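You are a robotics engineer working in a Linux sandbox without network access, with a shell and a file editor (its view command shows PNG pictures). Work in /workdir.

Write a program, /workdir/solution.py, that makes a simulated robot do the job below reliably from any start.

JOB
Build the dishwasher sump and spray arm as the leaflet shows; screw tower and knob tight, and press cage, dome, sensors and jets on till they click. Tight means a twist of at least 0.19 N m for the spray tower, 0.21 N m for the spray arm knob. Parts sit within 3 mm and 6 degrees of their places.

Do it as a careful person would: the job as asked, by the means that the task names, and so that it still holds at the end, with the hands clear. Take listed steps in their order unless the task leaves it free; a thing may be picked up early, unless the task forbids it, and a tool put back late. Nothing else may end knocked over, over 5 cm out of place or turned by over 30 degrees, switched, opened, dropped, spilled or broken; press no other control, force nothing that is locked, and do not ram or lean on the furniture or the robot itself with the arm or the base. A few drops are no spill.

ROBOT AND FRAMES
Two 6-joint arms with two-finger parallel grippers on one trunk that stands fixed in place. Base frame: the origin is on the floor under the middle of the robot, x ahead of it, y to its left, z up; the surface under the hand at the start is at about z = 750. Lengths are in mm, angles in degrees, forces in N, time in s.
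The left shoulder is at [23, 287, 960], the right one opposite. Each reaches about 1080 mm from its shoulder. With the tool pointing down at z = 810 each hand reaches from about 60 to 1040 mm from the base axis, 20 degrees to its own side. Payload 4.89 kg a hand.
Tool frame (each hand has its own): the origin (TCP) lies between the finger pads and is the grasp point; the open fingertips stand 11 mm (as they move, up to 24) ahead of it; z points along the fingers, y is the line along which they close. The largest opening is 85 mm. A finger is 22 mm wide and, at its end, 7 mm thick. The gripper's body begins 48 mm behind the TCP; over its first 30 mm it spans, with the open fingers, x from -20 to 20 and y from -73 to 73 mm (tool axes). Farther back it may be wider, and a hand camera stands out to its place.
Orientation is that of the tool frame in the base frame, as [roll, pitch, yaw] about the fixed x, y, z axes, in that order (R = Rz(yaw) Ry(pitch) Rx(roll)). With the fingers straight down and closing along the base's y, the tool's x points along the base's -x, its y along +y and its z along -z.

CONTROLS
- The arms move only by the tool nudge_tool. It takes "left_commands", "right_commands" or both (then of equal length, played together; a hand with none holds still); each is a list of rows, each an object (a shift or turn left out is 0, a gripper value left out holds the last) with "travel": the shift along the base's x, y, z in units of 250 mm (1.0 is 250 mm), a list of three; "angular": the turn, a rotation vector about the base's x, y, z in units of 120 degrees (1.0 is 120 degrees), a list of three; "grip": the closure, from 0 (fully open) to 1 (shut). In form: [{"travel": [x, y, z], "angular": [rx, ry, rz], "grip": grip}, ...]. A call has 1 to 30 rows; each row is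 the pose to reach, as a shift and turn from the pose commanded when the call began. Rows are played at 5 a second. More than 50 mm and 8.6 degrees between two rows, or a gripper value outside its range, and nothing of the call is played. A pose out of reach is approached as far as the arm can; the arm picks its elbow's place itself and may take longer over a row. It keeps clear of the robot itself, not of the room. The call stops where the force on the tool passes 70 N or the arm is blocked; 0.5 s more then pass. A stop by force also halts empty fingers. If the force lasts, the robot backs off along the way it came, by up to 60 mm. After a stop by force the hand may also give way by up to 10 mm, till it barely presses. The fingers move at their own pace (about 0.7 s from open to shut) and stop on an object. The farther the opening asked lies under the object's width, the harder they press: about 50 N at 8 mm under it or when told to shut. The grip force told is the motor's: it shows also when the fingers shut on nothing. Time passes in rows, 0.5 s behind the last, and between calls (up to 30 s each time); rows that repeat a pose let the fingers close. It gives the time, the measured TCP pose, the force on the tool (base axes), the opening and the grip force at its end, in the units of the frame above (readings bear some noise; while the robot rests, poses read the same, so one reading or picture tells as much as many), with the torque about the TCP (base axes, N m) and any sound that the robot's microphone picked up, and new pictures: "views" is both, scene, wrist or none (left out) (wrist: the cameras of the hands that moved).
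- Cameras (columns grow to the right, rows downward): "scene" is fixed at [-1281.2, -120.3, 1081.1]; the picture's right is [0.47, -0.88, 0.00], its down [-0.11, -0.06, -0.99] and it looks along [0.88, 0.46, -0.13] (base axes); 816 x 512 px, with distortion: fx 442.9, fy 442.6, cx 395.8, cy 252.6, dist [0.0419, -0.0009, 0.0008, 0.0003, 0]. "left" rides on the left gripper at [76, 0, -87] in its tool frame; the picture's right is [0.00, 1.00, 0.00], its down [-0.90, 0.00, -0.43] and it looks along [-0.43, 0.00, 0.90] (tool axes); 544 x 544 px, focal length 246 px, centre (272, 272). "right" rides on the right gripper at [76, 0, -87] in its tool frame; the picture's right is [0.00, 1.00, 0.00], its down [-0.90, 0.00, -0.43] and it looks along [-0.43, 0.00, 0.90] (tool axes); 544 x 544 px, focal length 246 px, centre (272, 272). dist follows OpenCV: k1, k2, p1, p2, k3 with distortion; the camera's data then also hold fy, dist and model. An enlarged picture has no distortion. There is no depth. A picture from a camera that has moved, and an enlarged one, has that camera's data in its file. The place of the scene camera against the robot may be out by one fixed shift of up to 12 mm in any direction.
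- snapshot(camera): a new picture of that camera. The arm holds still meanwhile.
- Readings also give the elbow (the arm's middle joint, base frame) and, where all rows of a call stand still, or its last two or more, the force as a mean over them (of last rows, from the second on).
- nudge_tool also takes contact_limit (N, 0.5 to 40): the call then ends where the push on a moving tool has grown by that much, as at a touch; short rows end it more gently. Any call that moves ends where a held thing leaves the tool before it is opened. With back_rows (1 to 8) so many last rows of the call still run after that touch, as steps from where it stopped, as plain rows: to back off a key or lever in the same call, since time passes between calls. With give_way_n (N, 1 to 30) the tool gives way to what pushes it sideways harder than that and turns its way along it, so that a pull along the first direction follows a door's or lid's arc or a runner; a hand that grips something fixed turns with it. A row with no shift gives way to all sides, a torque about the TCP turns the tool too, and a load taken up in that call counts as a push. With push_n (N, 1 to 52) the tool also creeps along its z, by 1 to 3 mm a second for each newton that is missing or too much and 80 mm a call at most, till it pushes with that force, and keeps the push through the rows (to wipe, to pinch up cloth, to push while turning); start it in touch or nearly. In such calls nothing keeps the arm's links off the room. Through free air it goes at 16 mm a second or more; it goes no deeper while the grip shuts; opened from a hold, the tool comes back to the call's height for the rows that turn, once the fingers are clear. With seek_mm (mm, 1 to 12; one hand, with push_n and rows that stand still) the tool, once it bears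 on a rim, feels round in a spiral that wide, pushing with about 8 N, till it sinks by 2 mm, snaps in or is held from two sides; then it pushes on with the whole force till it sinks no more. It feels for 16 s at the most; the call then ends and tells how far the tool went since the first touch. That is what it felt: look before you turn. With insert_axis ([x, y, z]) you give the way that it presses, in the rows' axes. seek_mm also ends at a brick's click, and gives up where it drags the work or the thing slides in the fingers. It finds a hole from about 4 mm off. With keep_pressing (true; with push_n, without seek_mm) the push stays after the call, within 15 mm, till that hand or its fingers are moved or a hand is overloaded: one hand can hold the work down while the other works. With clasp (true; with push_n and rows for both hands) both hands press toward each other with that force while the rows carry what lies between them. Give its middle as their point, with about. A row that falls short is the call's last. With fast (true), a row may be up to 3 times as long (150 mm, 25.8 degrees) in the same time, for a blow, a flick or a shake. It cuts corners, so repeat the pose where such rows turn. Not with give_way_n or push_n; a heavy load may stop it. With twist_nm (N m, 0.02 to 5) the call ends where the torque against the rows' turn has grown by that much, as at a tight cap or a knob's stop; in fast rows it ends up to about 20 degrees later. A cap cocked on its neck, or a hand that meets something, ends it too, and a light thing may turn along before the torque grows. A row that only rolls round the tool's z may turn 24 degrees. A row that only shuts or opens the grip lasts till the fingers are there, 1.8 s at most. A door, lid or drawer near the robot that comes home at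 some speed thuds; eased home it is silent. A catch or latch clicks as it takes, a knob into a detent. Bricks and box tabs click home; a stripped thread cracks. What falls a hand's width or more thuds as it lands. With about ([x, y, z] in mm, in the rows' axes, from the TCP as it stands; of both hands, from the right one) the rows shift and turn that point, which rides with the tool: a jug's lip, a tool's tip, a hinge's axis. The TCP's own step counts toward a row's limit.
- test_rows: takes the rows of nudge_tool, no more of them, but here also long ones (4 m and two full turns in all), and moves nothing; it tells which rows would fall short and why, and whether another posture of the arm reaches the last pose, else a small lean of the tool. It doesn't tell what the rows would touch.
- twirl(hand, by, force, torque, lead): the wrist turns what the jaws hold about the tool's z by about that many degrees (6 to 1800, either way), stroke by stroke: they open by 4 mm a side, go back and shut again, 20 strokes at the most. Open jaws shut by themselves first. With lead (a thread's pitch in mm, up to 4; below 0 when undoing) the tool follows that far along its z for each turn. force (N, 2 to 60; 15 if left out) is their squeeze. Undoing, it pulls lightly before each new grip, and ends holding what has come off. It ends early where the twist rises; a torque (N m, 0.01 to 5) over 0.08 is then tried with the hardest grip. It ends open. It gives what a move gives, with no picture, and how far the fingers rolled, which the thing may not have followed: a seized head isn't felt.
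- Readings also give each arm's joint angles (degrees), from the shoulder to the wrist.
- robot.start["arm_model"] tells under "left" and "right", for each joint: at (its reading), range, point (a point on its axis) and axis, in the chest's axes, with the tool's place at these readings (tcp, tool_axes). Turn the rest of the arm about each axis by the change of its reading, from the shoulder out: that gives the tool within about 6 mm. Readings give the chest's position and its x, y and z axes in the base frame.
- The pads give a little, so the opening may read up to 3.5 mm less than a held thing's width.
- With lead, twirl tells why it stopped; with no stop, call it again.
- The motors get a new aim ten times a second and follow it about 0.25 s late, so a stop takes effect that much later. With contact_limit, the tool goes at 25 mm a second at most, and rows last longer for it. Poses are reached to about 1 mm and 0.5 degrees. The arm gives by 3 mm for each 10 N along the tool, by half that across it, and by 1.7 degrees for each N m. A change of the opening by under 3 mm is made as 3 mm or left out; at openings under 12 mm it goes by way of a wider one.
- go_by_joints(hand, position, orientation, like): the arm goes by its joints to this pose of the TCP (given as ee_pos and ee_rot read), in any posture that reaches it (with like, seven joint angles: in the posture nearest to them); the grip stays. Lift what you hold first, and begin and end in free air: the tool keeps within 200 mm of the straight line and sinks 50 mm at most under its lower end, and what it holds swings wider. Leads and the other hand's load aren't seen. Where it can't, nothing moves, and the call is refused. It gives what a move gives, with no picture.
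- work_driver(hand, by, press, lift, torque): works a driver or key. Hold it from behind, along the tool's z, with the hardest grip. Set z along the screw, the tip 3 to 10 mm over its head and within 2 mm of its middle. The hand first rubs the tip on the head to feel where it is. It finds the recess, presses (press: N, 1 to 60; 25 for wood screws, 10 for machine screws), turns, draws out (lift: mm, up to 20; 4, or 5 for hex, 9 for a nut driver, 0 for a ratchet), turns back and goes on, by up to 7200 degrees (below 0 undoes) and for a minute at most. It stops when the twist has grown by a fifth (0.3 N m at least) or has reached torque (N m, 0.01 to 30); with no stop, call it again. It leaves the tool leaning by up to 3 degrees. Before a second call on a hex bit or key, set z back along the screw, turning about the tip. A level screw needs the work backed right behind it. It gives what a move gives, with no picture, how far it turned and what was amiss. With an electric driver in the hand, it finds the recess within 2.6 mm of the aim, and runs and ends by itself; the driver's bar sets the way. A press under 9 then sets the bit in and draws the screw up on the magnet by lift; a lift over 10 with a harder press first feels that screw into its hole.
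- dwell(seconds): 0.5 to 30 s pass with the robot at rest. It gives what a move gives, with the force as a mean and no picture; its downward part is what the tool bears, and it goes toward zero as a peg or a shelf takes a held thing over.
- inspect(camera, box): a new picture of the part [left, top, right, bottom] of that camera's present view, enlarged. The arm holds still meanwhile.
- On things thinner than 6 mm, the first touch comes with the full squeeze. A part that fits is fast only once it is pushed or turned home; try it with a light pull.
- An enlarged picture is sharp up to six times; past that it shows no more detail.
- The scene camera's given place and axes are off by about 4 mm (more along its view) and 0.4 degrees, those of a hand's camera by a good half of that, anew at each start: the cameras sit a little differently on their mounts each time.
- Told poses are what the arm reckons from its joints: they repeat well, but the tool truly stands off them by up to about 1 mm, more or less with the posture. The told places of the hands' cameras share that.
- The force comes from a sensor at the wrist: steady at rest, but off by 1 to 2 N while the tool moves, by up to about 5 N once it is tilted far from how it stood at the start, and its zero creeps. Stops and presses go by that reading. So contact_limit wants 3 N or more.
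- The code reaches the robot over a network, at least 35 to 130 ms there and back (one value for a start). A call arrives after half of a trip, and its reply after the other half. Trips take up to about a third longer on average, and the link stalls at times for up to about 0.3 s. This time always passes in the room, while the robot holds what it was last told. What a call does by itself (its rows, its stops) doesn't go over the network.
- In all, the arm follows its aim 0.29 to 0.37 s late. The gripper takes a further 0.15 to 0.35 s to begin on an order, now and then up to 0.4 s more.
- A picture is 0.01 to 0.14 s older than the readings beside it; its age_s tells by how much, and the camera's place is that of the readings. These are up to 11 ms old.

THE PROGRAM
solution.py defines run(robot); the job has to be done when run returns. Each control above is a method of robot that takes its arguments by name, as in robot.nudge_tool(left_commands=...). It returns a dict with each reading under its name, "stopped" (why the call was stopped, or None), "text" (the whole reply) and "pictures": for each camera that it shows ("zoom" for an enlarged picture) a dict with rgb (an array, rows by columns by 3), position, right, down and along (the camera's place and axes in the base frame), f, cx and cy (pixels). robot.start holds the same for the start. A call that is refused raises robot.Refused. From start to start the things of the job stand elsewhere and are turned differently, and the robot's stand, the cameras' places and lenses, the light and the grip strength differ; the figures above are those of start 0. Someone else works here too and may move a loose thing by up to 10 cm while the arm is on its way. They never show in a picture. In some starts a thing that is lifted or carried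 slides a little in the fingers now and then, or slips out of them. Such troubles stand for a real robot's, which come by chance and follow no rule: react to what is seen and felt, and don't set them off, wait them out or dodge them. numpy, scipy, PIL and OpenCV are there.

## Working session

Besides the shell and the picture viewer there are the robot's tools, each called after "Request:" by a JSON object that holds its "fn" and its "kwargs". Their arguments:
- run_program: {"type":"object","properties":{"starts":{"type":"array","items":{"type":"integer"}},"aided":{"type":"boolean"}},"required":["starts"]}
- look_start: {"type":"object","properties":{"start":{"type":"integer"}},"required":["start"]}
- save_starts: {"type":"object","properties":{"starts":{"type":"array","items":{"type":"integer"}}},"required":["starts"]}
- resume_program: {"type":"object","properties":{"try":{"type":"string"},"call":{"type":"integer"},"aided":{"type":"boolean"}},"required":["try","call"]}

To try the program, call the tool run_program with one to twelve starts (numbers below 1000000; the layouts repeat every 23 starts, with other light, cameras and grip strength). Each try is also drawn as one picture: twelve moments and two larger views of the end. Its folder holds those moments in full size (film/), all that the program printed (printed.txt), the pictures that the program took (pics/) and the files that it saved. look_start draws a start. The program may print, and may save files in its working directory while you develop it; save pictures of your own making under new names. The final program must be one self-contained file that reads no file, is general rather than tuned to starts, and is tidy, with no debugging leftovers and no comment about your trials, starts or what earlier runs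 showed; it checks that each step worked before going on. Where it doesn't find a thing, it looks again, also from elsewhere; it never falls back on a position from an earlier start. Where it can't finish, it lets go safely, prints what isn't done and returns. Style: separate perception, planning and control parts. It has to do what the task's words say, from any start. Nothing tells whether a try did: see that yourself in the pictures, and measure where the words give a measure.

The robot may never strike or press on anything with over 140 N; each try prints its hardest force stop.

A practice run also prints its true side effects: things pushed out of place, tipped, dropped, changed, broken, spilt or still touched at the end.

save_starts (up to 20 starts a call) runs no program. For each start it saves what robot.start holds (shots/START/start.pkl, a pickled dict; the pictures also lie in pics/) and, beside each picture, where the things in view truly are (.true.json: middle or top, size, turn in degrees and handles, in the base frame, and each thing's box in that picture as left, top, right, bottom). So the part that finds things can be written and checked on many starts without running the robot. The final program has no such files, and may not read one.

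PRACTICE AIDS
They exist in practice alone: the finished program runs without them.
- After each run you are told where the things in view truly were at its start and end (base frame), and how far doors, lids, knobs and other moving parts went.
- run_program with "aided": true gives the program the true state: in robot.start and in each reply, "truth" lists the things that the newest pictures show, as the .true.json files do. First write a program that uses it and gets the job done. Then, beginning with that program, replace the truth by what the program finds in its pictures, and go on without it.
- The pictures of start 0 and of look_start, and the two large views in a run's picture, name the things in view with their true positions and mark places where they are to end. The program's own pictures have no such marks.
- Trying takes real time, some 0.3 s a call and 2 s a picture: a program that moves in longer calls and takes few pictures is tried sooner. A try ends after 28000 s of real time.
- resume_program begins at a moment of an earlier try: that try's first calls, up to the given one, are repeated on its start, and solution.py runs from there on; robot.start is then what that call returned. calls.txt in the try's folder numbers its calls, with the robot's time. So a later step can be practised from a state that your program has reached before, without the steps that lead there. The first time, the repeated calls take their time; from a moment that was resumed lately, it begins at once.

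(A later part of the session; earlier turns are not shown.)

```bash
cd /workdir && cat src/g_job.py src/d_scene.py
```

```text
from f_control import *  # DEV
# ======================================================================================
# The job
# ======================================================================================


class Failure(Exception):
    """The job cannot be finished."""


class Job:
    """The leaflet's steps, each tried till it has worked."""
    TRIES = 10

    def __init__(self, robot):
        self.robot = robot
        self.hands = {side: Hand(robot, side) for side in SIDES}
        self.scene, self.workers, self.busy = None, {}, set(SIDES)

    def worker(self, side):
        """The worker of one side, with the other hand out of its way."""
        for other in self.busy - {side}:
            self.workers[other].park()
        self.busy = {side}
        return self.workers[side]

    def persist(self, what, step, *arguments):
        """Runs a step again after each setback."""
        for attempt in range(self.TRIES):
            try:
                return step(*arguments)
            except Setback as setback:
                print(f"{what}: {setback}; looking again")
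                for side in self.busy:
                    self.hands[side].lift(25)
        raise Failure(f"{what} went wrong {self.TRIES} times")

    def sight_housing(self):
        """Finds the housing in the first pictures, or else from other places."""
        views = [View(self.robot.start["pictures"][side], hand.camera, hand.pose, hand.opening)
                 for side, hand in self.hands.items()]
        for place in ((650, 0), (650, 200), (650, -200), (800, 0), (500, 0), None):
            score, housing = max((find_housing(view, TABLE_HEIGHT) for view in views), key=lambda find: find[0])
            if score > 0.52:
                return housing
            if place:
                left, right = self.hands.values()
                left.move(tool_pose(PARKING["left"], 0))
                right.move(tool_pose((*place, TABLE_HEIGHT + 330), 0), rest=2)
                views = [right.look(carry(right.pose, Z * 300), 1000)]
        raise Failure("the housing is nowhere to be seen")

    def set_up(self):
        """Finds the housing and learns from it how the cameras sit and how high the table is."""
        housing, heights = self.sight_housing(), []
        self.use_scene(Scene(housing))
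        for side in SIDES:
            self.persist("calibrating the camera", self.calibrate, side)
            heights.append(housing.pose[2, 3])
        housing.pose[2, 3] = np.mean(heights)
        self.use_scene(Scene(housing))

    def use_scene(self, scene):
        self.scene = scene
        self.workers = {side: Worker(hand, scene) for side, hand in self.hands.items()}

    def calibrate(self, side):
        score = self.worker(side).calibrate()
        note("calibrated", side, score, origin(self.scene.housing.pose), origin(self.hands[side].camera.mount))  # DEV
        if score < 0.55:
            self.worker(side).find_housing()
            raise Setback("the pictures do not agree")

    def survey(self):
        """Finds the trays, the wall and the parts."""
        scene, sights = self.scene, []
        centre = carry(scene.frame, Y * (BENCH_BACK - 45))
        view = self.worker("right").observe(centre, 330, 260, 20)
        scene.discover([(view, centre, 150)], [scene.arm], scene.UPRIGHT)
        for side in ("right", "left"):
            centre = carry(scene.frame, X * SIDES[side] * TRAY_OFFSET)
            for yaw in (0, 40, -40):
                view = self.worker(side).observe(centre, 360, 205, 5, scene.forward + yaw)
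                if side in scene.trays or scene.add_tray(side, view):
                    break
            else:
                raise Setback("a tray does not show")
            sights.append((view, centre, 260))
        parts = [part for part in scene.parts if part is not scene.arm]
        scene.discover(sights, parts, scene.UPRIGHT)
        scene.discover(sights, parts, scene.FALLEN)

    def sweep(self, part, places, height, reach, slant=0):
        """Looks at places of the bench till a missing part shows; tells whether it has."""
        scene = self.scene
        for place in places:
            centre = np.array([*place[:2], scene.table])
            view = self.worker(scene.side_of(centre)).observe(centre, height, reach, slant)
            scene.update(view, centre, reach, part)
            if part.body:
                return True
        return False

    def search(self, part):
        """Looks for a missing part: where it was last, then all over the bench, then more closely and afresh."""
        scene = self.scene
        wide = carry(scene.frame, [(0, 0, 0), (TRAY_OFFSET, -40, 0), (-TRAY_OFFSET, -40, 0), (0, BENCH_BACK - 60, 0)])
        close = carry(scene.frame, list(itertools.product((330, 180, 0, -180, -330), (-110, 90), (0,))))
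        if part.last_seen is not None:
            if self.sweep(part, [part.last_seen], 260, 170):
                return
            wide, close = (sorted(places, key=lambda place: np.linalg.norm(place - part.last_seen))
                           for places in (wide, close))
        if self.sweep(part, wide, 340, 220):
            return
        for other in scene.parts:
            if other.state == "loose":
                other.lose()
        if self.sweep(part, close, 210, 130):
            return
        scene.doubts.clear()
        if not self.sweep(part, close, 210, 130, 30):
            raise Failure(f"the {part.kind.name} is nowhere to be seen")

    def take(self, part, to_seat):
        """Finds a loose part and takes it; gives the worker that holds it."""
        if not part.body:
            self.search(part)
        worker = self.worker(self.scene.side_of(part.body.middle))
        worker.locate(part)
        worker.pick(part, to_seat)
        return worker

    def fetch(self, part):
        """Takes a loose part so that it can be seated, putting it down in between as often as that needs."""
        for _ in range(4):
            worker = self.take(part, True)
            if worker.grip.direct:
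                return
            worker.put_down()
        raise Setback("it does not come to stand upright")

    def clear_away(self, part):
        """Moves a loose part that the spray arm would overhang."""
        if not part.body:
            self.search(part)
        if np.hypot(*(self.scene.overhang(part) - part.body.middle)[:, :2].T).min() < 32:
            self.take(part, False).put_down()

    def fit(self, part):
        """Takes a part, seats it, and presses or screws it home. Jets are pressed later, two at a time."""
        scene, fit = self.scene, part.kind.fit
        if part.state != "seated":
            for hand in self.hands.values():
                hand.clicks = 0
        if part.state == "loose":
            self.fetch(part)
        worker = self.worker(min(self.busy))
        if part.state == "held":
            worker.seat(part)
        worker.check_seat(part)
        if fit == "jet":
            return
        if fit == "screw":
            worker.run_down(part)
            if part is scene.knob:
                self.set_arm_back()
            self.worker(worker.hand.side).tighten(part)
        elif fit != "loose":
            worker.press(part)
        part.mount[2, 3] = part.place[2]
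        scene.restack()
        part.state = "done"

    def pair(self):
        """Both workers, first the one whose hand is over the bench."""
        sides = sorted(SIDES, key=lambda side: side not in self.busy)
        self.busy = set(SIDES)
        return Pair([self.workers[side] for side in sides])

    def arm_heading(self):
        """Looks which way the spray arm points on the housing."""
        self.worker(min(self.busy)).find_housing()
        return heading(self.scene.arm.mount)

    def set_arm_back(self):
        """Sees that the spray arm, which still spins freely, stands as far short of its heading as it should."""
        for _ in range(3):
            angle = wrap(self.scene.arm.kind.lead - self.arm_heading(), 180)
            if -10 < angle < 5:
                return
            self.pair().turn_arm(angle)
        raise Setback("the spray arm does not stay where it is put")

    def straighten_arm(self):
        """Turns the clamped spray arm clockwise to its heading, and the knob with it to the end of its thread.

        It is never turned the other way, for that would undo the tower.
        """
        for _ in range(4):
            angle = wrap(self.arm_heading() - 85, 180) + 85
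            if angle < 3:
                return
            if abs(wrap(heading(self.scene.housing.pose) - heading(self.scene.frame))) > 15:
                raise Failure("the housing turns along with the spray arm")
            self.pair().turn_arm(-min(angle, 110))
        raise Setback("the spray arm does not follow the hands")

    def press_jets(self, jets):
        for jet in jets:
            if jet.state != "seated":
                self.fit(jet)
        self.straighten_arm()
        self.pair().press(jets)
        for jet in jets:
            jet.state = "done"

    def build(self):
        self.set_up()
        scene = self.scene
        self.persist("looking over the bench", self.survey)
        for part in scene.parts:
            for other in (scene.knob, *scene.jets) if part is scene.arm else ():
                self.persist(f"making room for the {other.kind.name}", self.clear_away, other)
            self.persist(part.kind.name, self.fit, part)
            if part is scene.knob:
                self.persist("setting the spray arm straight", self.straighten_arm)
        for jets in (scene.jets[:2], scene.jets[2:]):
            self.persist("pressing the jets", self.press_jets, jets)
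        self.persist("setting the spray arm straight", self.straighten_arm)

    def withdraw(self):
        """Puts down what is still held and takes the hands away."""
        for worker in self.workers.values():
            try:
                if worker.part:
                    worker.put_down()
                worker.park()
            except (Setback, self.robot.Refused) as trouble:
                print(f"clearing the {worker.hand.side} hand: {trouble}")


def run(robot):
    job = Job(robot)
    try:
        job.build()
    except (Failure, robot.Refused) as trouble:
        print(f"Stopped: {trouble}.")
    job.withdraw()
    parts = job.scene.parts if job.scene else []
    undone = [part.kind.name for part in parts if part.state != "done"] if parts else list(KINDS)
    print("Not done: " + ", ".join(undone) + "." if undone else "All parts are fitted.")
from c_perception import *  # DEV
def note(*things): pass  # DEV
@dataclass(eq=False)
class Part:
    """One part to be fitted."""
    kind: Kind
    place: tuple
    state: str = "loose"        # then "held", "seated" and "done"
    body: Body = None           # None while it is not known where the part is
    mount: np.ndarray = None    # its pose on the housing, or on the spray arm, once it is seated
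    last_seen: np.ndarray = None
    turned: float = 0           # how far it has been screwed on

    @property
    def upright(self):
        return tilt(self.body.pose) < 12 or self.kind.shape is BALL

    def lose(self):
        if self.body:
            self.last_seen = self.body.middle
        self.state, self.body, self.mount, self.turned = "loose", None, None, 0


class Scene:
    """All that is known of the bench and of the things on it."""
    UPRIGHT, FALLEN = (0,), (90, 110, 180)

    def __init__(self, housing):
        self.housing, self.frame = housing, housing.pose.copy()
        self.table, self.forward = self.frame[2, 3], heading(self.frame) + 90
        self.wall = self.frame @ shift(-BENCH_WIDTH, 0, 0)
        self.back = BENCH_BACK
        self.trays, self.holders, self.doubts = {}, [], []
        self.parts = [Part(kind, (side * kind.place[0], *kind.place[1:])) for kind in KINDS.values()
                      for side in ((1, -1) if kind.fit == "jet" else (1,))]
        self.arm, self.knob = (part for part in self.parts if part.kind.shape in (SPRAY_ARM, KNOB))
        self.jets = [part for part in self.parts if part.kind.fit == "jet"]

    @property
    def leaflet(self):
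        return Body(LEAFLET, self.frame @ shift(Y * self.back) @ turn(-X * LEAFLET_LEAN))

    def bodies(self, *without):
        known = [self.housing, *self.trays.values(), *self.holders, *(part.body for part in self.parts if part.body)]
        return [body for body in known if body not in without]

    def floor(self, points):
        """Height of the table, tray or deck under some points."""
        heights = np.full(points.shape[:-1], self.table)
        for tray in self.trays.values():
            heights[(abs(carry(inverse(tray.pose), points)[..., :2]) < TRAY_SIZE / 2).all(axis=-1)] += TRAY_FLOOR
        on_deck = np.linalg.norm((points - origin(self.housing.pose))[..., :2], axis=-1) < HOUSING.radius
        return np.where(on_deck, self.table + DECK_HEIGHT, heights)

    def obstacles(self, *without):
        """The topmost points of all that stands over the floor."""
        points = np.vstack([body.points[body.shape.normals @ body.pose[2, :3] > -0.3]
                            for body in (self.leaflet, *self.bodies(*without))])
        points = points[points[:, 2] > self.floor(points) + 0.5]
        points = points[np.argsort(-points[:, 2])]
        return points[np.unique(points[:, :2] // 2 @ (1, 10000), return_index=True)[1]]

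    def places(self, centre, reach, step):
        """Points of the floor round a centre that lie on the bench."""
        points = centre + grid(reach, step)
        points[:, 2] = self.floor(points)
        x, y, _ = carry(inverse(self.frame), points).T
        return points[(carry(inverse(self.wall), points)[:, 0] > 0) & (x < BENCH_WIDTH) & (y > BENCH_FRONT)
                      & (carry(inverse(self.leaflet.pose), points)[:, 1] < 30)]

    def side_of(self, point):
        return "left" if carry(inverse(self.frame), point)[0] < -40 else "right"

    def base(self, part):
        return self.arm.body if part in self.jets else self.housing

    def home(self, part):
        return self.base(part).pose @ shift(part.place) @ turn(Z * part.kind.lead)

    def overhang(self, part):
        """Points of the spray arm as it will stand over the bench when it is a part's turn."""
        pose = self.home(self.arm) @ turn(-Z * self.arm.kind.lead * (part in self.jets))
        return carry(pose, thinned(600, SPRAY_ARM.points)[0])

    def add_tray(self, side, view):
        """Finds a tray with its holder ring, and beside the left one the wall."""
        tray = find_tray(view, carry(self.frame, X * SIDES[side] * TRAY_OFFSET), heading(self.frame))
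        if tray:
            shape, place = HOLDERS[side]
            holder = Body(shape, tray.pose @ shift(*place, TRAY_FLOOR))
            align(holder, [view], (3, 3, 0, 0, 0, 0), (4, 3, 2, 1.5))
            self.trays[side] = tray
            self.holders.append(holder)
            edge = find_table_edge(view, self.frame) if side == "left" else None
            if edge is not None:
                self.wall = edge @ shift(-WALL_GAP, 0, 0)
        return bool(tray)

    def discover(self, sights, parts, tilts):
        """Seeks those of some parts that are missing, in views that are each given with a centre and a reach."""
        missing = [part for part in parts if not part.body]
        found = []
        for kind, (view, centre, reach) in itertools.product(dict.fromkeys(part.kind for part in missing), sights):
            places = self.places(centre, reach, 4.3 if kind.shape.wide else 2.5)
            if len(places) and (tilts == self.UPRIGHT or not kind.shape.wide):
                found += [(*find, kind, view) for find in spot(kind, view, places, tilts, self.bodies(), 5)]
        least = 0.42 if tilts == self.UPRIGHT else 0.16
        sites = []
        for score, body, kind, view in sorted(found, key=lambda find: -find[0]):
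            if score > least and self.is_new(body, view):
                site = next((site for site in sites if overlap(body, site["first"], view)), None)
                if site is None:
                    sites.append(site := {"first": body})
                site.setdefault(kind, (score - least, body))
        merits = np.array([[site.get(part.kind, (0,))[0] for site in sites] for part in missing], ndmin=2)
        for row, column in zip(*linear_sum_assignment(merits, maximize=True)):
            if merits[row, column] > 0:
                missing[row].body = sites[column][missing[row].kind][1]
                note("found", missing[row].kind.name, merits[row, column] + least, missing[row].body.middle, tilt(missing[row].body.pose))  # DEV
        if self.arm in missing and self.arm.body:
            self.back = max(self.back, carry(inverse(self.frame), self.arm.body.middle)[1] + LEAFLET_GAP)

    def is_ruled_out(self, body):
        return sum(shape is body.shape and np.linalg.norm(body.middle - place) < 8 for shape, place in self.doubts) > 1

    def doubt(self, part):
        """Notes that a close look did not show a part; the second time, it is sought elsewhere."""
        self.doubts.append((part.kind.shape, part.body.middle))
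        if self.is_ruled_out(part.body):
            part.lose()

    def is_new(self, body, view):
        return not self.is_ruled_out(body) and not any(overlap(body, part.body, view) for part in self.parts if part.body)

    def update(self, view, centre, reach, wanted):
        """Checks the loose parts in a view, and seeks a wanted one and all that are no longer where they were."""
        loose = [part for part in self.parts if part.state == "loose"]
        sought = [wanted]
        for part in loose:
            if not part.body or np.linalg.norm((part.body.middle - centre)[:2]) > reach:
                continue
            others = self.bodies(part.body)
            if view.shows(thinned(100, part.body.points)[0], others).mean() > 0.6 \
                    and follow(part.kind, part.body, view, others) < (0.12 if tilt(part.body.pose) > 1 else 0.3):
                note("gone", part.kind.name)  # DEV
                part.lose()
                sought.append(part)
        self.discover([(view, centre, reach)], loose, self.UPRIGHT)
        self.discover([(view, centre, reach)], dict.fromkeys(sought), self.FALLEN)

    def examine(self, part, views):
        """Finds out from two close views how a part stands or lies; tells whether they show it."""
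        kind, others = part.kind, self.bodies(part.body)
        guesses = [Body(kind.shape, part.body.pose)]
        for tilts in (self.UPRIGHT, self.FALLEN)[:2 - kind.shape.wide]:
            guesses += [body for _, body in spot(kind, views[0], self.places(part.body.middle, 16, 2), tilts, others)]
        fits = []
        for body in guesses:
            score = pin_down(kind, body, views, others)
            foot = origin(level(body.pose))
            if tilt(body.pose) < 6 and abs(foot[2] - self.floor(foot)) < 3:
                self.stand(body)
                align(body, views, (2, 2, 0, 0, 0, 3 * bool(kind.period)), (1.5, 1, 0.7, 0.5), others)
                score += 0.08
            fits.append((score, body))
        score, body = max(fits, key=lambda fit: fit[0])
        note("examined", score, body.middle, tilt(body.pose), [fit[0] for fit in fits])  # DEV
        if score > 0.27:
            part.body = body
        return score > 0.27

    def stand(self, body):
        """Sets a body upright on the floor under it."""
        foot = origin(level(body.pose))
        body.pose = shift(Z * (self.floor(foot) - foot[2])) @ level(body.pose)

    def restack(self):
        for part in self.parts:
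            if part.mount is not None:
                part.body.pose = self.base(part).pose @ part.mount

    def follow_housing(self, view, anywhere=False):
        """Fits the housing, with what sits on it, to a view; tells whether it shows there."""
        before = self.housing.pose
        found = find_housing(view, self.table)[1] if anywhere else None
        if found:
            self.housing.pose = shift(found.pose[:2, 3], self.table) @ turn(Z * heading(found.pose))
            self.restack()
        riders = [part.body for part in self.parts if part.mount is not None and part not in (self.arm, *self.jets)]
        align(self.housing, [view], (2, 2, 0, 0, 0, 1.5), (3, 2, 1.5, 1, 0.7, 0.5), self.bodies(), riders=riders)
        self.restack()
        scores = [match(body, view, self.bodies()) for body in (self.housing, *riders)]
        score = sum(scores) / max(1, np.count_nonzero(scores))
        note("housing", score, origin(self.housing.pose) - origin(before), heading(self.housing.pose))  # DEV
        if score < 0.3:
            self.housing.pose = before
            self.restack()
        return score >= 0.3

    def follow_arm(self, view, anywhere=False):
        """Fits the spray arm, which spins and rocks on its tower, to a view; tells whether it shows there."""
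        body = self.arm.body
        before = body.pose
        riders = [jet.body for jet in self.jets if jet.mount is not None]
        others = self.bodies(body, *riders)
        if anywhere:
            body.pose = shift(origin(self.home(self.arm))) @ turn(Z * heading(before))
            orient(body, [view], 180, others)
        self.arm.mount = inverse(self.housing.pose) @ level(body.pose)
        self.restack()
        align(body, [view], (0.5, 0.5, 0.2, 0, 1.5, 1.5), (4, 3, 2, 1.5, 1, 0.7, 0.5), others,
              axes=body.pose[:3, :3], riders=riders)
        score = match(body, view, self.bodies())
        note("arm", score, rotation_vector(inverse(self.housing.pose) @ body.pose), carry(inverse(self.home(self.arm)), origin(body.pose)))  # DEV
        self.arm.mount = inverse(self.housing.pose) @ (body.pose if score >= 0.3 else before)
        self.restack()
        return score >= 0.3

    def seen_on_seat(self, part, view):
        """The pose in which a view shows a seated part; None if it does not show there."""
        body, others = Body(part.kind.shape, part.body.pose), self.bodies(part.body)
        if part.kind.period and not body.shape.wide:
            orient(body, [view], part.kind.period, others)
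        score = follow(part.kind, body, view, others, 1.5)
        note("seated", score, origin(inverse(part.body.pose) @ body.pose), heading(inverse(part.body.pose) @ body.pose))  # DEV
        return body.pose if score > 0.2 else None
```

```bash
cd /workdir && sed -n 1,300p src/f_control.py
```

```text
from e_planning import *  # DEV
# ======================================================================================
# Control
# ======================================================================================


class Setback(Exception):
    """A step has gone wrong; it may work after a new look."""


class Hand:
    """One arm with its gripper and camera."""

    def __init__(self, robot, side):
        self.robot, self.side, self.clicks = robot, side, 0
        self.read(robot.start)
        self.aim = self.pose
        chest = shift(robot.start["chest position"])
        chest[:3, :3] = np.array(robot.start["chest axes"]).T
        self.linkage = Linkage(robot.start["arm_model"][side], chest)
        self.camera = Camera(robot.start["pictures"][side], self.pose)

    def read(self, reply):
        self.pose = shift(reply[self.side + "_ee_pos"])
        self.pose[:3, :3] = Rotation.from_euler("xyz", reply[self.side + "_ee_rot"], degrees=True).as_matrix()
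        self.opening = reply[self.side + "_grip_width"]
        self.force = np.array(reply.get(self.side + "_mean force", reply[self.side + "_wrist_force"]))
        self.torque = np.array(reply[self.side + "_torque"])
        self.clicks += sum(row.count("snap") + row.count("click")
                           for row in reply["text"].splitlines() if row.startswith("heard"))

    def commands(self, poses, opening=None):
        rows = [{"travel": ((origin(pose) - origin(self.aim)) / 250).tolist(),
                 "angular": (rotation_vector(pose @ inverse(self.aim)) / 120).tolist()} for pose in poses]
        if opening is not None:
            for row in rows:
                row["grip"] = float(np.clip(1 - opening / FULL_OPENING, 0, 1))
        return {self.side + "_commands": rows}

    def play(self, poses, opening=None, **options):
        """Goes through poses; tells whether it got to the last one without a stop."""
        for first in range(0, len(poses), 20):
            batch = poses[first:first + 20]
            reply = self.robot.nudge_tool(**self.commands(batch, opening), **options)
            self.read(reply)
            self.aim = self.pose if reply["stopped"] else batch[-1]
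            if reply["stopped"]:
                return False
        return True

    def move(self, *targets, step=40, rest=1, **options):
        """Goes to poses in straight lines, and rests at each for some rows."""
        return self.play([pose for start, end in zip([self.aim, *targets], targets)
                          for pose in self.linkage.between(start, end, step, 8) + [end] * rest], **options)

    def lower(self, height, step=2, limit=4):
        """Goes straight down to a measured height, unless it touches something first."""
        return self.move(shift(Z * (height - self.pose[2, 3])) @ self.aim, step=step, rest=0, contact_limit=limit)

    def lift(self, distance):
        """Goes straight up, slowly, into free air."""
        goal = shift(Z * distance) @ self.aim
        if not self.move(goal, step=10, rest=2) and np.linalg.norm(self.force) < 25:
            self.move(goal, step=10, rest=2)
        self.aim = self.pose

    def settle(self, target, point):
        """Trims the aim till a point of the tool is measured, seen from above, where a nearby pose has it."""
        self.move(shift(carry(target, point) - carry(self.pose, point)) @ turn(
            rotation_vector(target @ inverse(self.pose)), carry(self.aim, point)) @ self.aim, step=10)
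        for _ in range(4):
            miss = (carry(target, point) - carry(self.pose, point)) * (1, 1, 0)
            if np.linalg.norm(miss) < 0.3:
                break
            self.play([shift(0.8 * miss) @ self.aim] * 2)

    def set_opening(self, opening):
        self.play([self.aim], opening)

    def look(self, point, radius):
        """An enlarged view of a ball around a point."""
        size, local = self.camera.size, carry(inverse(self.pose @ self.camera.mount), point)
        stretch = np.linalg.norm(local) / local[2] ** 2
        half = int(np.clip(self.camera.focal * radius * stretch, size / 12, size / 2))
        middle = np.clip(size / 2 + self.camera.focal * local[:2] / local[2], half, size - half).astype(int)
        box = [*(middle - half).tolist(), *(middle + half).tolist()]
        picture = self.robot.inspect(camera=self.side, box=box)["pictures"]["zoom"]
        return View(picture, self.camera, self.pose, self.opening)


class Worker:
    """What one hand can do in the scene: look, take, seat, press and screw."""

    def __init__(self, hand, scene):
        self.hand, self.scene = hand, scene
        self.planner = Planner(scene, hand.linkage, hand.camera)
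        self.part = self.grip = self.seen = None

    def check_load(self):
        """Notes where the held part is, or that it has left the fingers."""
        part = self.part
        if part:
            part.body.pose = self.hand.pose @ self.grip.pose
            if self.hand.opening < self.grip.width - 4:
                self.part = None
                part.lose()
                raise Setback("it slipped out of the fingers")

    def travel(self, target, opening=None):
        hand = self.hand
        step = origin(target) - origin(hand.aim)
        if np.linalg.norm(step[:2]) < 6 and np.linalg.norm(rotation_vector(target @ inverse(hand.aim))) < 6:
            way = [target]
        else:
            way = self.planner.route(hand.aim, target, max(hand.opening, opening or 0), self.part and self.part.body)
        if opening is not None and abs(opening - hand.opening) > 1:
            if len(way) > 1:
                hand.move(way.pop(0), rest=0)
            hand.set_opening(opening)
        arrived = hand.move(*way, target, step=30 if self.part else 40)
        hand.aim = hand.pose
        self.check_load()
        if not arrived or np.linalg.norm(origin(target) - origin(hand.pose)) > 6:
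            self.planner.failed.append(target)
            raise Setback("the arm did not get to its goal")

    def observe(self, point, height, radius, slant=0, yaw=None):
        tool = self.planner.viewpoint(point, height, self.hand.opening, slant, yaw)
        if tool is None:
            raise Setback("there is no room to look at it")
        self.travel(tool)
        return self.hand.look(point, radius)

    def park(self):
        self.travel(tool_pose(PARKING[self.hand.side], 0))

    def calibrate(self):
        """Looks at the housing from four sides to learn how the camera sits; tells how well that fits."""
        centre, views = origin(self.scene.housing.pose) + Z * 50, []
        for height, yaw, slant, lean in ((200, 125, 0, -10), (190, 35, 35, 15), (200, -55, 0, -10), (300, 0, -10, 0)):
            self.travel(self.planner.sighting(centre, height, self.scene.forward + yaw, slant, lean))
            views.append(self.hand.look(centre, 115))
        return calibrate(self.scene.housing, views)

    def locate(self, part):
        """Looks at a loose part from above, and from the side too unless it plainly stands upright."""
        shape, centre = part.kind.shape, part.body.middle
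        view = self.observe(centre, max(200, 1.4 * shape.radius), max(110, shape.radius + 20))
        self.scene.update(view, centre, 110, part)
        if not part.body:
            raise Setback("it is not where it was")
        others = self.scene.bodies(part.body)
        if tilt(part.body.pose) > 1 or match(part.body, view, others) < 0.45:
            centre, radius = part.body.middle, max(35, 1.5 * shape.reach)
            views = [self.observe(centre, 140 + shape.reach, radius)]
            yaw = self.planner.linkage.split(self.hand.pose)[1]
            views.append(self.observe(centre, 120 + shape.reach, radius, 35, yaw + 45))
            if not self.scene.examine(part, views):
                self.scene.doubt(part)
                raise Setback("a closer look does not show it")

    def home_in(self, part, tool):
        """Looks at a part that is about to be taken, and gives the tool pose that suits where it is now."""
        before = Body(part.kind.shape, part.body.pose)
        view = self.hand.look(part.body.middle, np.clip(1.3 * before.shape.reach, 40, 120))
        score = follow(part.kind, part.body, view, self.scene.bodies(part.body))
        note("home in", score, part.body.middle - before.middle, heading(part.body.pose @ inverse(before.pose)))  # DEV
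        if score < 0.2 or np.linalg.norm(part.body.middle - before.middle) > 3.5:
            part.body.pose = before.pose
            self.scene.doubt(part)
            raise Setback("it has moved")
        return part.body.pose @ inverse(before.pose) @ tool

    def pick(self, part, to_seat):
        """Takes a loose part: so that it can be seated, if that is wanted and can be done, else to put it down."""
        hand = self.hand
        plan = to_seat and part.upright and self.planner.best_grip(part, True) or self.planner.best_grip(part, False)
        if not plan:
            raise Setback("there is no room for the fingers")
        tool, grip = plan
        tips = Z * fingertip(grip.width)
        clearance = part.body.points[:, 2].max() + 18 - carry(tool, tips)[2]
        self.travel(shift(Z * clearance) @ tool, grip.opening)
        tool = self.home_in(part, tool)
        hand.settle(shift(Z * clearance) @ tool, tips)
        if not hand.lower(tool[2, 3], 4, 5) and hand.pose[2, 3] > tool[2, 3] + 1.5:
            self.planner.failed.append(tool)
            raise Setback("the fingers met something on the way down")
        tool = self.home_in(part, tool)
        if np.linalg.norm((carry(tool, tips) - carry(hand.pose, tips))[:2]) > 1:
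            hand.settle(tool, tips)
        hand.set_opening(0)
        note("gripped", hand.opening, grip.width, hand.force)  # DEV
        if not -3.5 < hand.opening - grip.width < 2:
            hand.set_opening(grip.opening)
            self.planner.failed.append(tool)
            raise Setback("the fingers did not close on it as they should")
        grip.pose = shift(carry(inverse(hand.pose) @ tool, tips) * (1, 0, 1) - tips) @ grip.pose
        self.part, self.grip, self.seen, part.state = part, grip, grip.pose, "held"
        self.check_load()
        self.check_grip(self.look_at_load(), 1.5)
        hand.lift(clearance)
        self.check_load()

    def look_at_load(self):
        return self.hand.look(self.part.body.middle, np.clip(1.3 * self.part.kind.shape.reach, 55, 120))

    def check_grip(self, view, tolerance=0.8):
        """Sees whether the held part has slid between the pads; tells whether it has."""
        kind = self.part.kind
        score, pose = fit_in_hand(kind, view, self.seen)
        slide = seen_apart(kind.shape, view, view.tool @ pose, view.tool @ self.seen)
        note("in hand", score, slide, origin(pose) - origin(self.grip.pose), rotation_vector(pose @ inverse(self.grip.pose)))  # DEV
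        slid = score > 0.25 and slide > tolerance
        if slid:
            self.grip.pose = pose @ inverse(self.seen) @ self.grip.pose
        if slid or score > 0.25 and self.seen is self.grip.pose:
            self.seen = pose
        spin = heading(inverse(self.grip.pose) @ pose)
        if kind.period and score > 0.25 and abs(spin) > 2:
            self.grip.pose, self.seen = self.grip.pose @ turn(Z * spin), pose
        self.check_load()
        return slid

    def release(self):
        """Lets go of the held part and rises clear of it."""
        part, self.part = self.part, None
        self.hand.set_opening(self.grip.opening)
        self.hand.lift(part.body.points[:, 2].max() + 30 - carry(self.hand.pose, Z * fingertip(self.grip.width))[2])

    def put_down(self):
        """Puts the held part down on a free spot of a tray."""
        part, hand = self.part, self.hand
        for _ in range(3):
            points = self.scene.obstacles(part.body)
            _, tool, rise = self.planner.set_down(part, self.grip, self.planner.free_spots(part, points), points)
            if tool is None:
                raise Setback("there is no room to put it down")
            self.travel(shift(Z * (rise + 15)) @ tool)
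            if not self.check_grip(self.look_at_load(), 1.5):
                break
        hand.lower(tool[2, 3] + (rise or -1.5))
        self.check_load()
        self.release()
        if tilt(part.body.pose) < part.kind.shape.tipping or part.kind.shape is BALL:
            self.scene.stand(part.body)
        part.state = "loose"

    def find_housing(self):
        """Looks for the housing, and for the spray arm on it, from high above."""
        scene = self.scene
        for yaw in (0, 60, -60):
            view = self.observe(origin(scene.housing.pose) + Z * 60, 310, 240, 5, scene.forward + yaw)
            if (scene.follow_housing(view) or scene.follow_housing(view, anywhere=True)) \
                    and (scene.arm.mount is None or scene.follow_arm(view, anywhere=True)):
                return
        raise Setback("the housing does not show")

    def follow_base(self, part, view):
        if not (self.scene.follow_arm if part in self.scene.jets else self.scene.follow_housing)(view):
            self.find_housing()
            return False
        return True

    def seating(self, part):
        """The tool's pose with the held part at its place, and how high over that the hand has to let go."""
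        _, tool, rise = self.planner.seat(part, self.grip, self.scene.obstacles(part.body), part.kind.rest + 5)
        if tool is None:
            self.put_down()
            raise Setback("it has to be taken anew")
        return tool, rise

    def approach(self, part):
        """Brings the held part close over its place, with a look from higher up and one from there."""
        scene, hand = self.scene, self.hand
        tops = [other.body.points[:, 2].max() + 15 for other in scene.parts if other.mount is not None]
        clearance = max([scene.table + TRAVEL_HEIGHT + 8, *tops]) - scene.home(part)[2, 3]
        self.travel(shift(Z * clearance) @ self.seating(part)[0])
        self.follow_base(part, hand.look(scene.base(part).middle, scene.base(part).shape.radius + 10))
        for _ in range(4):
            hover = shift(Z * (part.kind.entry + 4)) @ self.seating(part)[0]
            self.travel(hover)
            view = self.look_at_load()
            self.check_grip(view)
            if self.follow_base(part, view):
                tool, rise = self.seating(part)
                goal, foot = shift(Z * (part.kind.entry + 4)) @ tool, origin(self.grip.pose)
                if np.linalg.norm(carry(goal, foot) - carry(hover, foot)) < 3 \
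                        and np.linalg.norm(rotation_vector(goal @ inverse(hover))) < 3:
                    hand.settle(goal, foot)
                    self.check_load()
                    return tool, rise
        raise Setback("it does not stay in line with its place")

    def insert(self, kind, home, rest):
        """Lowers the held part toward a height over its home, feeling for its guide if need be; gives the height."""
        hand = self.hand
        bottom = home + rest - (12 if kind.fit == "jet" else 0 if rest > kind.rest else 3 if kind.rest else 1.2)
        highest = home + max(rest + 2.5, (kind.entry - 4) * (kind.fit == "push"))
        hand.lower(bottom)
```

```bash
cd /workdir && sed -n 301,540p src/f_control.py; cat src/b_models.py
```

```text
        note("inserted", hand.pose[2, 3] - home, rest, hand.force)  # DEV
        self.check_load()
        if hand.pose[2, 3] > home + rest + 2.5:
            hand.lower(home + rest - 1, 1, 10)
            note("pushed", hand.pose[2, 3] - home, hand.force)  # DEV
            self.check_load()
        if hand.pose[2, 3] > highest:
            hand.play([hand.aim] * 2, push_n=10, seek_mm=3, insert_axis=[0, 0, -1])
            note("sought", hand.pose[2, 3] - home, hand.force)  # DEV
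            hand.move(shift(Z * 0.3 * max(0, hand.force[2])) @ hand.aim)
            hand.aim = hand.pose
            hand.lower(min(bottom, hand.pose[2, 3] - 1))
            self.check_load()
        if hand.pose[2, 3] > highest:
            hand.lift(kind.entry + 15)
            self.check_load()
            raise Setback("it does not go into its place")
        return hand.pose[2, 3] - home

    def seat(self, part):
        """Puts the held part into its place and lets go."""
        kind = part.kind
        tool, rise = self.approach(part)
        height = self.insert(kind, tool[2, 3], max(kind.rest, rise))
        pose = inverse(self.scene.base(part).pose) @ part.body.pose
        part.mount = shift(part.place) @ shift(Z * (height if kind.fit == "push" else kind.rest)) @ turn(Z * heading(pose))
        part.state = "seated"
        if kind.fit == "screw":
            self.stroke(part)
        self.release()
        self.scene.restack()

    def check_seat(self, part):
        """Looks whether a part sits in its place; if not, it counts as loose again."""
        scene, pose = self.scene, None
        radius = np.clip(part.kind.shape.reach + 25, 60, 230)
        for slant, yaw in ((0, 0), (10, -40), (30, 50)):
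            if yaw or np.linalg.norm(origin(self.hand.pose) - part.body.middle) > 150:
                view = self.observe(part.body.middle, 150 + radius / 2, radius, slant, scene.forward + yaw)
            else:
                view = self.hand.look(part.body.middle, radius)
            if scene.follow_arm(view, bool(yaw)) if part is scene.arm else self.follow_base(part, view):
                pose = scene.seen_on_seat(part, view)
            if pose is not None:
                break
        if pose is None:
            part.lose()
            raise Setback("it does not show in its place")
        offset = inverse(scene.home(part)) @ pose
        askew = abs(wrap(heading(offset), part.kind.period)) if part.kind.period and part is not scene.arm else 0
        if np.linalg.norm(offset[:2, 3]) > 2.5 or askew > 4.5:
            part.state, part.mount, part.body.pose = "loose", None, pose
            raise Setback("it sits askew")

    def press(self, part):
        """Presses a seated part home with the fingertips, harder and harder, till it clicks or is down."""
        hand = self.hand
        tool, opening = self.planner.pressing(part)
        if tool is None:
            raise Setback("there is no room to press it")
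        rest = max(0, part.mount[2, 3] - part.place[2])
        self.travel(shift(Z * (rest + 10)) @ tool, opening)
        hand.lower(tool[2, 3] - 4)
        for force in (25, 40, 52):
            hand.play([hand.aim] * 7, push_n=force)
            height = hand.pose[2, 3] - tool[2, 3]
            note("pressed", force, height, hand.force, hand.clicks)  # DEV
            home = hand.clicks > 0 if part.kind.fit == "click" else height < (0.5 if force < 40 else 1.5)
            if home or not -5 < height < rest + 5:
                break
        hand.lift(45)
        if not home or abs(height) > 3:
            raise Setback("it has not gone home")

    def stroke(self, part):
        """Screws the held part on, down its thread, as far as the wrist goes; tells whether it has met its seat."""
        hand, start = self.hand, self.hand.aim
        linkage, twist = hand.linkage, hand.torque[2]
        yaw = linkage.split(hand.pose)[1]
        span = yaw - linkage.bearing(origin(start)) + STROKE
        poses = [shift(-Z * (1 + part.kind.pitch * angle / 360)) @ turn(-Z * angle, origin(start)) @ start
                 for angle in np.linspace(0, span, math.ceil(span / 8) + 1)[1:]]
        free = all(hand.play(poses[first:first + 20], twist_nm=0.12) and hand.torque[2] - twist < 0.13
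                   for first in range(0, len(poses), 20))
        part.turned += yaw - linkage.split(hand.pose)[1]
        note("stroke", part.turned, free, hand.torque[2] - twist, hand.force, hand.pose[2, 3] - start[2, 3])  # DEV
        return not free

    def take_on_axis(self, tool, width, opening):
        """Closes the fingers to an opening on a part that turns on the tower; gives the twist that the free hand read."""
        hand = self.hand
        if np.linalg.norm(origin(tool) - origin(hand.pose)) > 10:
            self.travel(shift(Z * 65) @ tool, width + 12)
        else:
            hand.move(shift(origin(hand.aim) - origin(tool)) @ tool)
        hand.settle(shift(Z * (hand.pose[2, 3] - tool[2, 3])) @ tool, np.zeros(3))
        down = hand.lower(tool[2, 3], 4, 6) or hand.pose[2, 3] < tool[2, 3] + 2
        zero = hand.torque[2]
        if down:
            hand.set_opening(opening)
        if not down or abs(hand.opening - width) > 3:
            hand.set_opening(width + 12)
            hand.lift(65)
            raise Setback("the fingers do not get hold of it")
        return zero

    def run_down(self, part):
        """Screws a seated part on with a light grip, stroke by stroke, till it meets its seat."""
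        kind, width, stops = part.kind, part.kind.holds[0].width, 0
        for _ in range(10):
            self.take_on_axis(self.planner.screw_grip(part, STROKE), width, width - 2)
            met = self.stroke(part)
            self.hand.set_opening(width + 12)
            stops += met
            if met and part.turned > kind.thread - 250 or stops > 3:
                break
        self.hand.lift(65)
        if not met or part.turned < kind.thread - 400:
            raise Setback("it does not run down its thread")

    def tighten(self, part):
        """Turns a part on in small steps, bearing down on the housing, till the twist is well over its mark."""
        hand, width, mark = self.hand, part.kind.holds[0].width, part.kind.twist
        zero = self.take_on_axis(self.planner.screw_grip(part, 60), width, 0)
        hand.move(shift(-Z * 4) @ hand.aim)
        twists = []
        while len(twists) < 60:
            hand.play([turn(-Z * 2, origin(hand.aim)) @ hand.aim] * 2)
            twists.append(hand.torque[2] - zero)
            firm = sum(twist > 1.35 * mark for twist in twists)
            if twists[-1] > 0.42 or firm > 12 or len(twists) > 20 and max(twists) < 0.1:
                break
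        note("tighten", np.array(twists) * 100, hand.force, hand.look(origin(hand.pose), 120) and "")  # DEV
        hand.move(shift(Z * 4) @ hand.aim)
        hand.set_opening(width + 12)
        hand.lift(65)
        if max(twists) < 1.35 * mark:
            raise Setback("it does not get tight")


class Pair:
    """What takes both hands, one at each blade of the spray arm."""

    def __init__(self, workers):
        self.workers, self.scene = workers, workers[0].scene
        self.hands = [worker.hand for worker in workers]

    def play(self, paths, opening=None):
        """Takes both hands through as many poses each; tells whether that went without a stop."""
        for first in range(0, len(paths[0]), 30):
            batches, commands = [path[first:first + 30] for path in paths], {}
            for hand, batch in zip(self.hands, batches):
                commands.update(hand.commands(batch, opening))
            reply = self.hands[0].robot.nudge_tool(**commands)
            for hand, batch in zip(self.hands, batches):
                hand.read(reply)
                hand.aim = hand.pose if reply["stopped"] else batch[-1]
            if reply["stopped"]:
                return False
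        return True

    def lower(self, distances, step=2):
        count = math.ceil(max(map(abs, distances)) / step) or 1
        return self.play([[shift(-Z * distance * min(1, row / count)) @ hand.aim for row in range(1, count + 3)]
                          for hand, distance in zip(self.hands, distances)])

    def set_opening(self, opening):
        self.play([[hand.aim] for hand in self.hands], opening)

    def lift(self):
        self.lower((-55, -55), 5)
        for hand in self.hands:
            hand.aim = hand.pose

    def twist(self, axis):
        """The torque on both hands about a vertical axis."""
        return sum(np.cross(origin(hand.pose) - axis, hand.force)[2] / 1000 + hand.torque[2] for hand in self.hands)

    def turn_arm(self, angle):
        """Turns the spray arm by its blades; the harder that goes, the more the hands bear down on the housing."""
        scene, width = self.scene, BLADE_HOLD.width
        axis = origin(scene.home(scene.arm))
        tools = [worker.planner.blade_grip(worker.hand.side, angle) for worker in self.workers]
        for worker, tool in zip(self.workers, tools):
            worker.travel(shift(Z * 45) @ tool, width + 16)
            worker.hand.settle(shift(Z * 45) @ tool, np.zeros(3))
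        held = all(hand.lower(tool[2, 3], 4, 6) or hand.pose[2, 3] < tool[2, 3] + 2
                   for hand, tool in zip(self.hands, tools))
        zero = self.twist(axis)
        if held:
            self.set_opening(0)
            held = all(abs(hand.opening - width) < 4 for hand in self.hands)
        note("blades", held, [hand.opening for hand in self.hands], [hand.force for hand in self.hands], self.twist(axis) - zero)  # DEV
        if held:
            angles = np.linspace(0, angle, math.ceil(abs(angle) / 4) + 1)[1:]
            angles = np.hstack([0, 0, angles, angle, angle])
            depths = np.interp(angles - angle, (20, 100), (7, 1)) * (angle < 0)
            held = self.play([[shift(-Z * depth) @ turn(Z * step, axis) @ hand.aim for step, depth in zip(angles, depths)]
                              for hand in self.hands])
            note("turned", angle, [hand.force for hand in self.hands], self.twist(axis) - zero)  # DEV
            scene.arm.mount = scene.arm.mount @ turn(Z * angle)
            scene.restack()
            self.lower([-depths[-1]] * 2)
        self.set_opening(width + 16)
        self.lift()
        if not held:
            raise Setback("the hands do not get hold of the blades")

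    def press(self, jets):
        """Presses two jets that face each other at once, so that neither the spray arm nor the housing tips."""
        self.scene.arm.mount, heights = level(self.scene.arm.mount), []
        self.scene.restack()
        for worker in self.workers:
            jet = max(jets, key=lambda jet: -SIDES[worker.hand.side] * jet.body.middle[1])
            tool, opening = worker.planner.pressing(jet)
            if tool is None:
                raise Setback("there is no room to press them")
            worker.travel(shift(Z * 20) @ tool, opening)
            worker.hand.clicks = 0
            heights.append(worker.hand.pose[2, 3] - tool[2, 3])
        zero = np.array([hand.force[2] for hand in self.hands])
        self.lower(heights)
        for _ in range(12):
            push, clicks = np.array([hand.force[2] for hand in self.hands]) - zero, self.hands[0].clicks
            note("jets", push, clicks, [hand.pose[2, 3] for hand in self.hands])  # DEV
            if clicks >= 2 or push.min() > 50 or not self.lower(np.clip(0.3 * (53 - push), 0, 2.5)):
                break
        self.lift()
        if self.hands[0].clicks < 2 and push.min() < 48:
            raise Setback("they have not clicked")
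from a_geometry import *  # DEV
# ======================================================================================
# Models of the things and of the hand
# ======================================================================================

WELL, BOSS, FLOAT_PIN, BALL_CUP = (0, -56), (0, 22), (-70, -22), (-68, 40)
HEAT_PORT, TURBIDITY_PORT = (72, -20), (68, 40)
NIPPLES = (-175, -95, 95, 175)
BLADE_OUTLINE = ((14, 20), (70, 20), (196, 13.8), (206, 9.5), (210, 2.5))

# Colours against the housing's grey: log red/green, log blue/green, their spread, range of log brightness.
PALETTE = {
    "black": (0.03, -0.04, 0.14, -2.5, -0.75), "blue": (-0.39, 0.5, 0.2, -1.0, 0.1),
    "brass": (0.3, -0.85, 0.2, -1.2, 0.1), "brown": (0.5, -0.27, 0.13, -1.5, -0.3),
    "cream": (0.07, -0.2, 0.08, -0.3, 0.6), "gold": (0.27, -0.87, 0.17, -1.0, 0.1),
    "green": (-0.5, -0.44, 0.17, -1.2, 0.0), "grey": (-0.01, 0.0, 0.08, -0.8, 0.15),
    "mesh": (0.05, -0.07, 0.13, -1.2, -0.05), "orange": (0.65, -0.72, 0.17, -0.9, 0.1),
    "red": (1.15, -0.13, 0.25, -1.3, -0.2), "steel": (0.03, -0.03, 0.15, -1.0, 0.6),
    "teal": (-0.62, 0.02, 0.18, -1.3, -0.1), "white": (0.04, -0.04, 0.1, -0.1, 0.8),
    "wood": (0.29, -0.43, 0.1, -1.0, 0.1), "yellow": (0.14, -0.92, 0.18, -0.7, 0.3)}

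HOUSING = Shape(
    Lathe("grey", [(108, 30), (108, 42), (107.2, 43)], bore=(103.8, 35, 43)),
    Lathe("grey", [(27.5, 35), (27.5, 52.3), (26.8, 53)], WELL, (24.5, 35, 53)),
    Lathe("grey", [(22, 35), (22, 56), (21, 57)], BOSS, (18.6, 49, 57)),
    Lathe("grey", [(3, 49), (3, 64.5), (1.6, 66)], BOSS),
    Lathe("grey", [(14.1, 35), (14.1, 47)], TURBIDITY_PORT, (10.9, 35, 47)),
    Lathe("grey", [(9.55, 35), (9.55, 47)], HEAT_PORT, (6.4, 35, 47)),
    Lathe("grey", [(16, 35), (16, 41), (13, 41), (13, 48), (12, 49)], BALL_CUP, (10, 43, 49)),
    Lathe("grey", [(18.5, 35), (18.5, 39), (15.5, 39), (15.5, 45), (14.7, 46)], FLOAT_PIN),
    Lathe("grey", [(4, 46), (4, 66.6), (2.6, 68)], FLOAT_PIN),
    step=3.0)

FLOAT = Shape(Lathe("yellow", [(12, 0), (13, 1), (13, 19), (12, 20)], bore=(4.5, 0, 20), chamfer=1.2))
BALL = Shape(Sphere("red", 9.5), step=1.5)
DOME = Shape(Lathe("green", [(17.5, 0), (18.5, 1.2), (18.5, 31), (16.9, 34), (0, 35)], bore=(16, 0, 31)))
CAGE = Shape(Lathe("white", [(16, 0), (16, 24), (15.2, 25)], bore=(13.4, 0, 22)))
HEAT_SENSOR = Shape(
    Lathe("brass", [(5, 0), (6, 1), (6, 4.8)]),
    Lathe("black", [(6, 4.8), (6, 6.6)]),
    Lathe("brass", [(6, 6.6), (6, 10)]),
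    Lathe("brown", [(9, 10), (9, 23), (8, 24)]),
    *(block("steel", (x - 0.4, x + 0.4), (-2.4, 2.4), (24, 29)) for x in (-3, 3)),
    step=1.5)
TURBIDITY_SENSOR = Shape(
    Lathe("brass", [(9.5, 0), (10.5, 1), (10.5, 10)]),
    Lathe("black", [(14, 10), (14, 23), (13, 24)]),
    block("white", (-7, 7), (-4.5, 4.5), (24, 31)))
SCREEN = Shape(
    Prism("mesh", np.vstack([42 * ring(40) - 37 * Y, 37.5 * ring(40) + 41 * Y])[:, :2], 0, 1.5,
          holes=((0, -37, 28), (0, 41, 22.6))),
    block("black", (-20, 20), (-1, 5), (1.5, 14)),
    step=3.0)
DIVERTER = Shape(
    Prism("cream", 18 * ring(36)[:, :2], 0, 3, holes=((12, 0, 4), (0, 0, 3.5))),
    Lathe("cream", [(7, 3), (7, 20), (6, 21)], bore=(3.5, 3, 21)))
TOWER = Shape(
    Lathe("black", [(27.5, 0), (27.5, 17), (26.7, 18), (19, 18), (19, 21.5), (15, 25), (15, 43), (14, 44),
                    (8, 44), (8, 77.3), (6.3, 79)], bore=(22.5, 0, 12)),
    step=2.5)
FINE_FILTER = Shape(
    Lathe("grey", [(23, 0), (23, 2)]),
    Lathe("mesh", [(23.7, 2), (23.7, 34)], bore=(21, 2, 34)),
    *(Lathe("white", [(24, low), (24, low + 5)], bore=(23.6, low, low + 5)) for low in (1, 29)),
    step=2.5)
COARSE_FILTER = Shape(
    Lathe("teal", [(19.3, 0), (20.5, 1.2), (20.5, 30), (27, 30), (27, 34), (26.2, 35)]),
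    block("teal", (-20, 20), (-4, 4), (35, 49)),
    step=2.5)
BEARING_RING = Shape(
    Lathe("gold", [(14.3, 0), (15, 0.7), (15, 7.2), (14.3, 8)], bore=(8.5, 1, 8), chamfer=1.2), step=1.5)
SPRAY_ARM = Shape(
    Lathe("grey", [(22, 0), (22, 17), (21, 18)], bore=(8.6, 0, 18)),
    *(Prism("grey", [(side * (x - inset), half * (y - inset)) for x, y in BLADE_OUTLINE for half in (-1, 1)], low, high)
      for side in (-1, 1) for inset, low, high in ((0, 3, 12), (2, 12, 14))),
    *(Lathe("grey", [(4.5, 14), (4.5, 19.8), (3.3, 21)], (x, 0), (2, 20.9, 21)) for x in NIPPLES),
    step=2.5)
KNOB = Shape(Lathe("white", [(16, 0), (16, 14.7), (14.7, 16)], bore=(8.2, 0, 11)))
ORANGE_JET, BLUE_JET = (Shape(Lathe(colour, [(8.5, 0), (8.5, 11.5), (4.5, 15)], bore=(4.7, 0, 9)), step=1.5)
                        for colour in ("orange", "blue"))

TRAY_SIZE, TRAY_FLOOR, TRAY_RIM = np.array([250.0, 238.0]), 8.0, 13.0
TRAY = Shape(
    block("wood", (-122, 122), (-116, 116), (0, TRAY_FLOOR)),
    *(block("wood", (side * 122, side * 125), (-119, 119), (0, TRAY_RIM)) for side in (-1, 1)),
    *(block("wood", (-122, 122), (side * 116, side * 119), (0, TRAY_RIM)) for side in (-1, 1)),
    step=4.0)
HOLDERS = {"left": (Shape(Lathe("wood", [(12.5, 0), (12.5, 4)], bore=(10, 0, 4))), (-92, -78)),
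           "right": (Shape(Lathe("wood", [(10, 0), (10, 6)], bore=(7, 0, 6))), (0, -82))}
LEAFLET = Shape(block("white", (-260, 260), (0, 4), (0, 300)), step=8.0)

# The bench, in the housing's frame: x to the right, y toward the leaflet.
TABLE_HEIGHT, DECK_HEIGHT = 750, 35
SIDES = {"left": -1, "right": 1}
TRAY_OFFSET, BENCH_WIDTH, BENCH_FRONT, BENCH_BACK = 260, 430, -190, 210
LEAFLET_LEAN, LEAFLET_GAP, WALL_GAP = 30, 52, 31


@dataclass(frozen=True)
class Hold:
    """Where the pads may bear on a part: its width there, and from which height to which."""
    width: float
    low: float
    high: float
    closing: float = None       # the direction to close along, unless the part is round there
    at: tuple = (0, 0)


@dataclass(frozen=True, eq=False)
class Kind:
    """A kind of part: how it is held and how it is fitted."""
    name: str
    shape: Shape
    holds: tuple
    place: tuple                # of its foot when it is home
    entry: float                # how high over that place it first meets its guide
    rest: float = 0             # how high over that place it rests till it is pressed or screwed
    fit: str = "loose"          # or "push", "click", "screw" or "jet"
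    period: float = 0           # the turn after which it looks the same; 0 if it is round
    press: tuple = None         # height of the face to press on, the fingers' opening and direction of closing
    pitch: float = 0
    twist: float = 0            # at which it counts as tight, in N m
    lead: float = 0             # how far it is seated short of its final heading
    top: float = math.inf       # what stands over this height is too slight to be in the way

    @property
    def thread(self):
        """The angle that it turns through from its rest to its place."""
        return 360 * self.rest / self.pitch

    @property
    def solid(self):
        return self.shape.points[self.shape.points[:, 2] <= self.top]


KINDS = {kind.name: kind for kind in (
    Kind("float", FLOAT, (Hold(26, 1, 19),), (*FLOAT_PIN, 46), 22),
    Kind("ball", BALL, (Hold(19, 3.5, 9.5),), (*BALL_CUP, 43), 6),
    Kind("dome", DOME, (Hold(37, 2, 31),), (*FLOAT_PIN, 39.2), 29, 2.5, "click", press=(35, 0, 0)),
    Kind("cage", CAGE, (Hold(32, 2, 24),), (*BALL_CUP, 41.8), 21, 2.5, "click", press=(25, 0, 0)),
    Kind("heat sensor", HEAT_SENSOR, (Hold(18, 10.5, 23),), (*HEAT_PORT, 37.3), 10, 1.5, "click",
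         period=180, press=(24, 7, 90), top=24),
    Kind("turbidity sensor", TURBIDITY_SENSOR, (Hold(28, 10.5, 23),), (*TURBIDITY_PORT, 37.3), 10, 2.5, "click",
         period=180, press=(31, 0, 0)),
    Kind("screen", SCREEN, (Hold(40, 2, 14, 0, (0, 2)),), (0, -19, 35.5), 22, period=360),
    Kind("diverter disc", DIVERTER, (Hold(14, 4, 20),), (*BOSS, 49.3), 17, period=360),
    Kind("tower", TOWER, (Hold(30, 25.5, 43),), (*BOSS, 49), 22, 7, "screw", pitch=2.4, twist=0.19),
    Kind("fine filter", FINE_FILTER, (Hold(48, 2, 34),), (*WELL, 36), 17, 9, "push", press=(34, 38, 0)),
    Kind("coarse filter", COARSE_FILTER, (Hold(8, 36, 49, 90), Hold(41, 2, 28)), (*WELL, 40), 30, 0, "push",
         period=180, press=(49, 0, 0)),
    Kind("bearing ring", BEARING_RING, (Hold(30, 0, 7.4),), (*BOSS, 93), 35),
    Kind("spray arm", SPRAY_ARM, (Hold(44, 0, 17, 90),), (*BOSS, 101), 27, period=180, lead=100),
    Kind("knob", KNOB, (Hold(32, 6, 14.7),), (*BOSS, 119), 9, 8, "screw", pitch=2, twist=0.21),
    Kind("orange jet", ORANGE_JET, (Hold(17, 0, 11.5),), (175, 0, 14), 7, 1, "jet", press=(15, 0, 0)),
    Kind("blue jet", BLUE_JET, (Hold(17, 0, 11.5),), (95, 0, 14), 7, 1, "jet", press=(15, 0, 0)))}

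BLADE_HOLD = Hold(34.5, 3, 14, 90, (135, 0))

FULL_OPENING = 85.0
LINK_RADII, TRUNK_RADIUS = np.array([70, 60, 50]), 150
TRAVEL_HEIGHT, STROKE = 90, 150
PARKING = {"left": (350, 480, 1050), "right": (380, -420, 1050)}
FINGERS_DOWN = turn(Y * 180)


def fingertip(opening):
    """How far the fingertips stand ahead of the tool's origin."""
    return math.sqrt(57.15 ** 2 - (opening / 2 - 5.4) ** 2) - 32.4


def hand_boxes(opening):
    """The hand as boxes in the tool frame: rows of (x, y, z) ranges. The first two are the pads."""
    gap, tip = opening / 2, fingertip(opening)
    finger = [((-11, 11), (gap, gap + 7), (tip - 37, tip)),
              ((-11, 11), (gap + 7, gap + 14), (tip - 45, tip - 6)),
              ((-19, 19), (gap, min(gap + 40, 76)), (-48, tip - 42))]
    boxes = [(xs, sorted(side * y for y in ys), zs) for xs, ys, zs in finger for side in (-1, 1)]
    boxes += [((-20, 20), (-75, 75), (-98, -48)), ((-38, 38), (-38, 38), (-240, -98)),
              ((-55, -37), (-18, 18), (-122, -82)), ((37, 98), (-15, 15), (-125, -80))]
    return np.array(boxes, float)


def corners_of(boxes):
    return boxes[:, (0, 1, 2), list(itertools.product((0, 1), repeat=3))]
```

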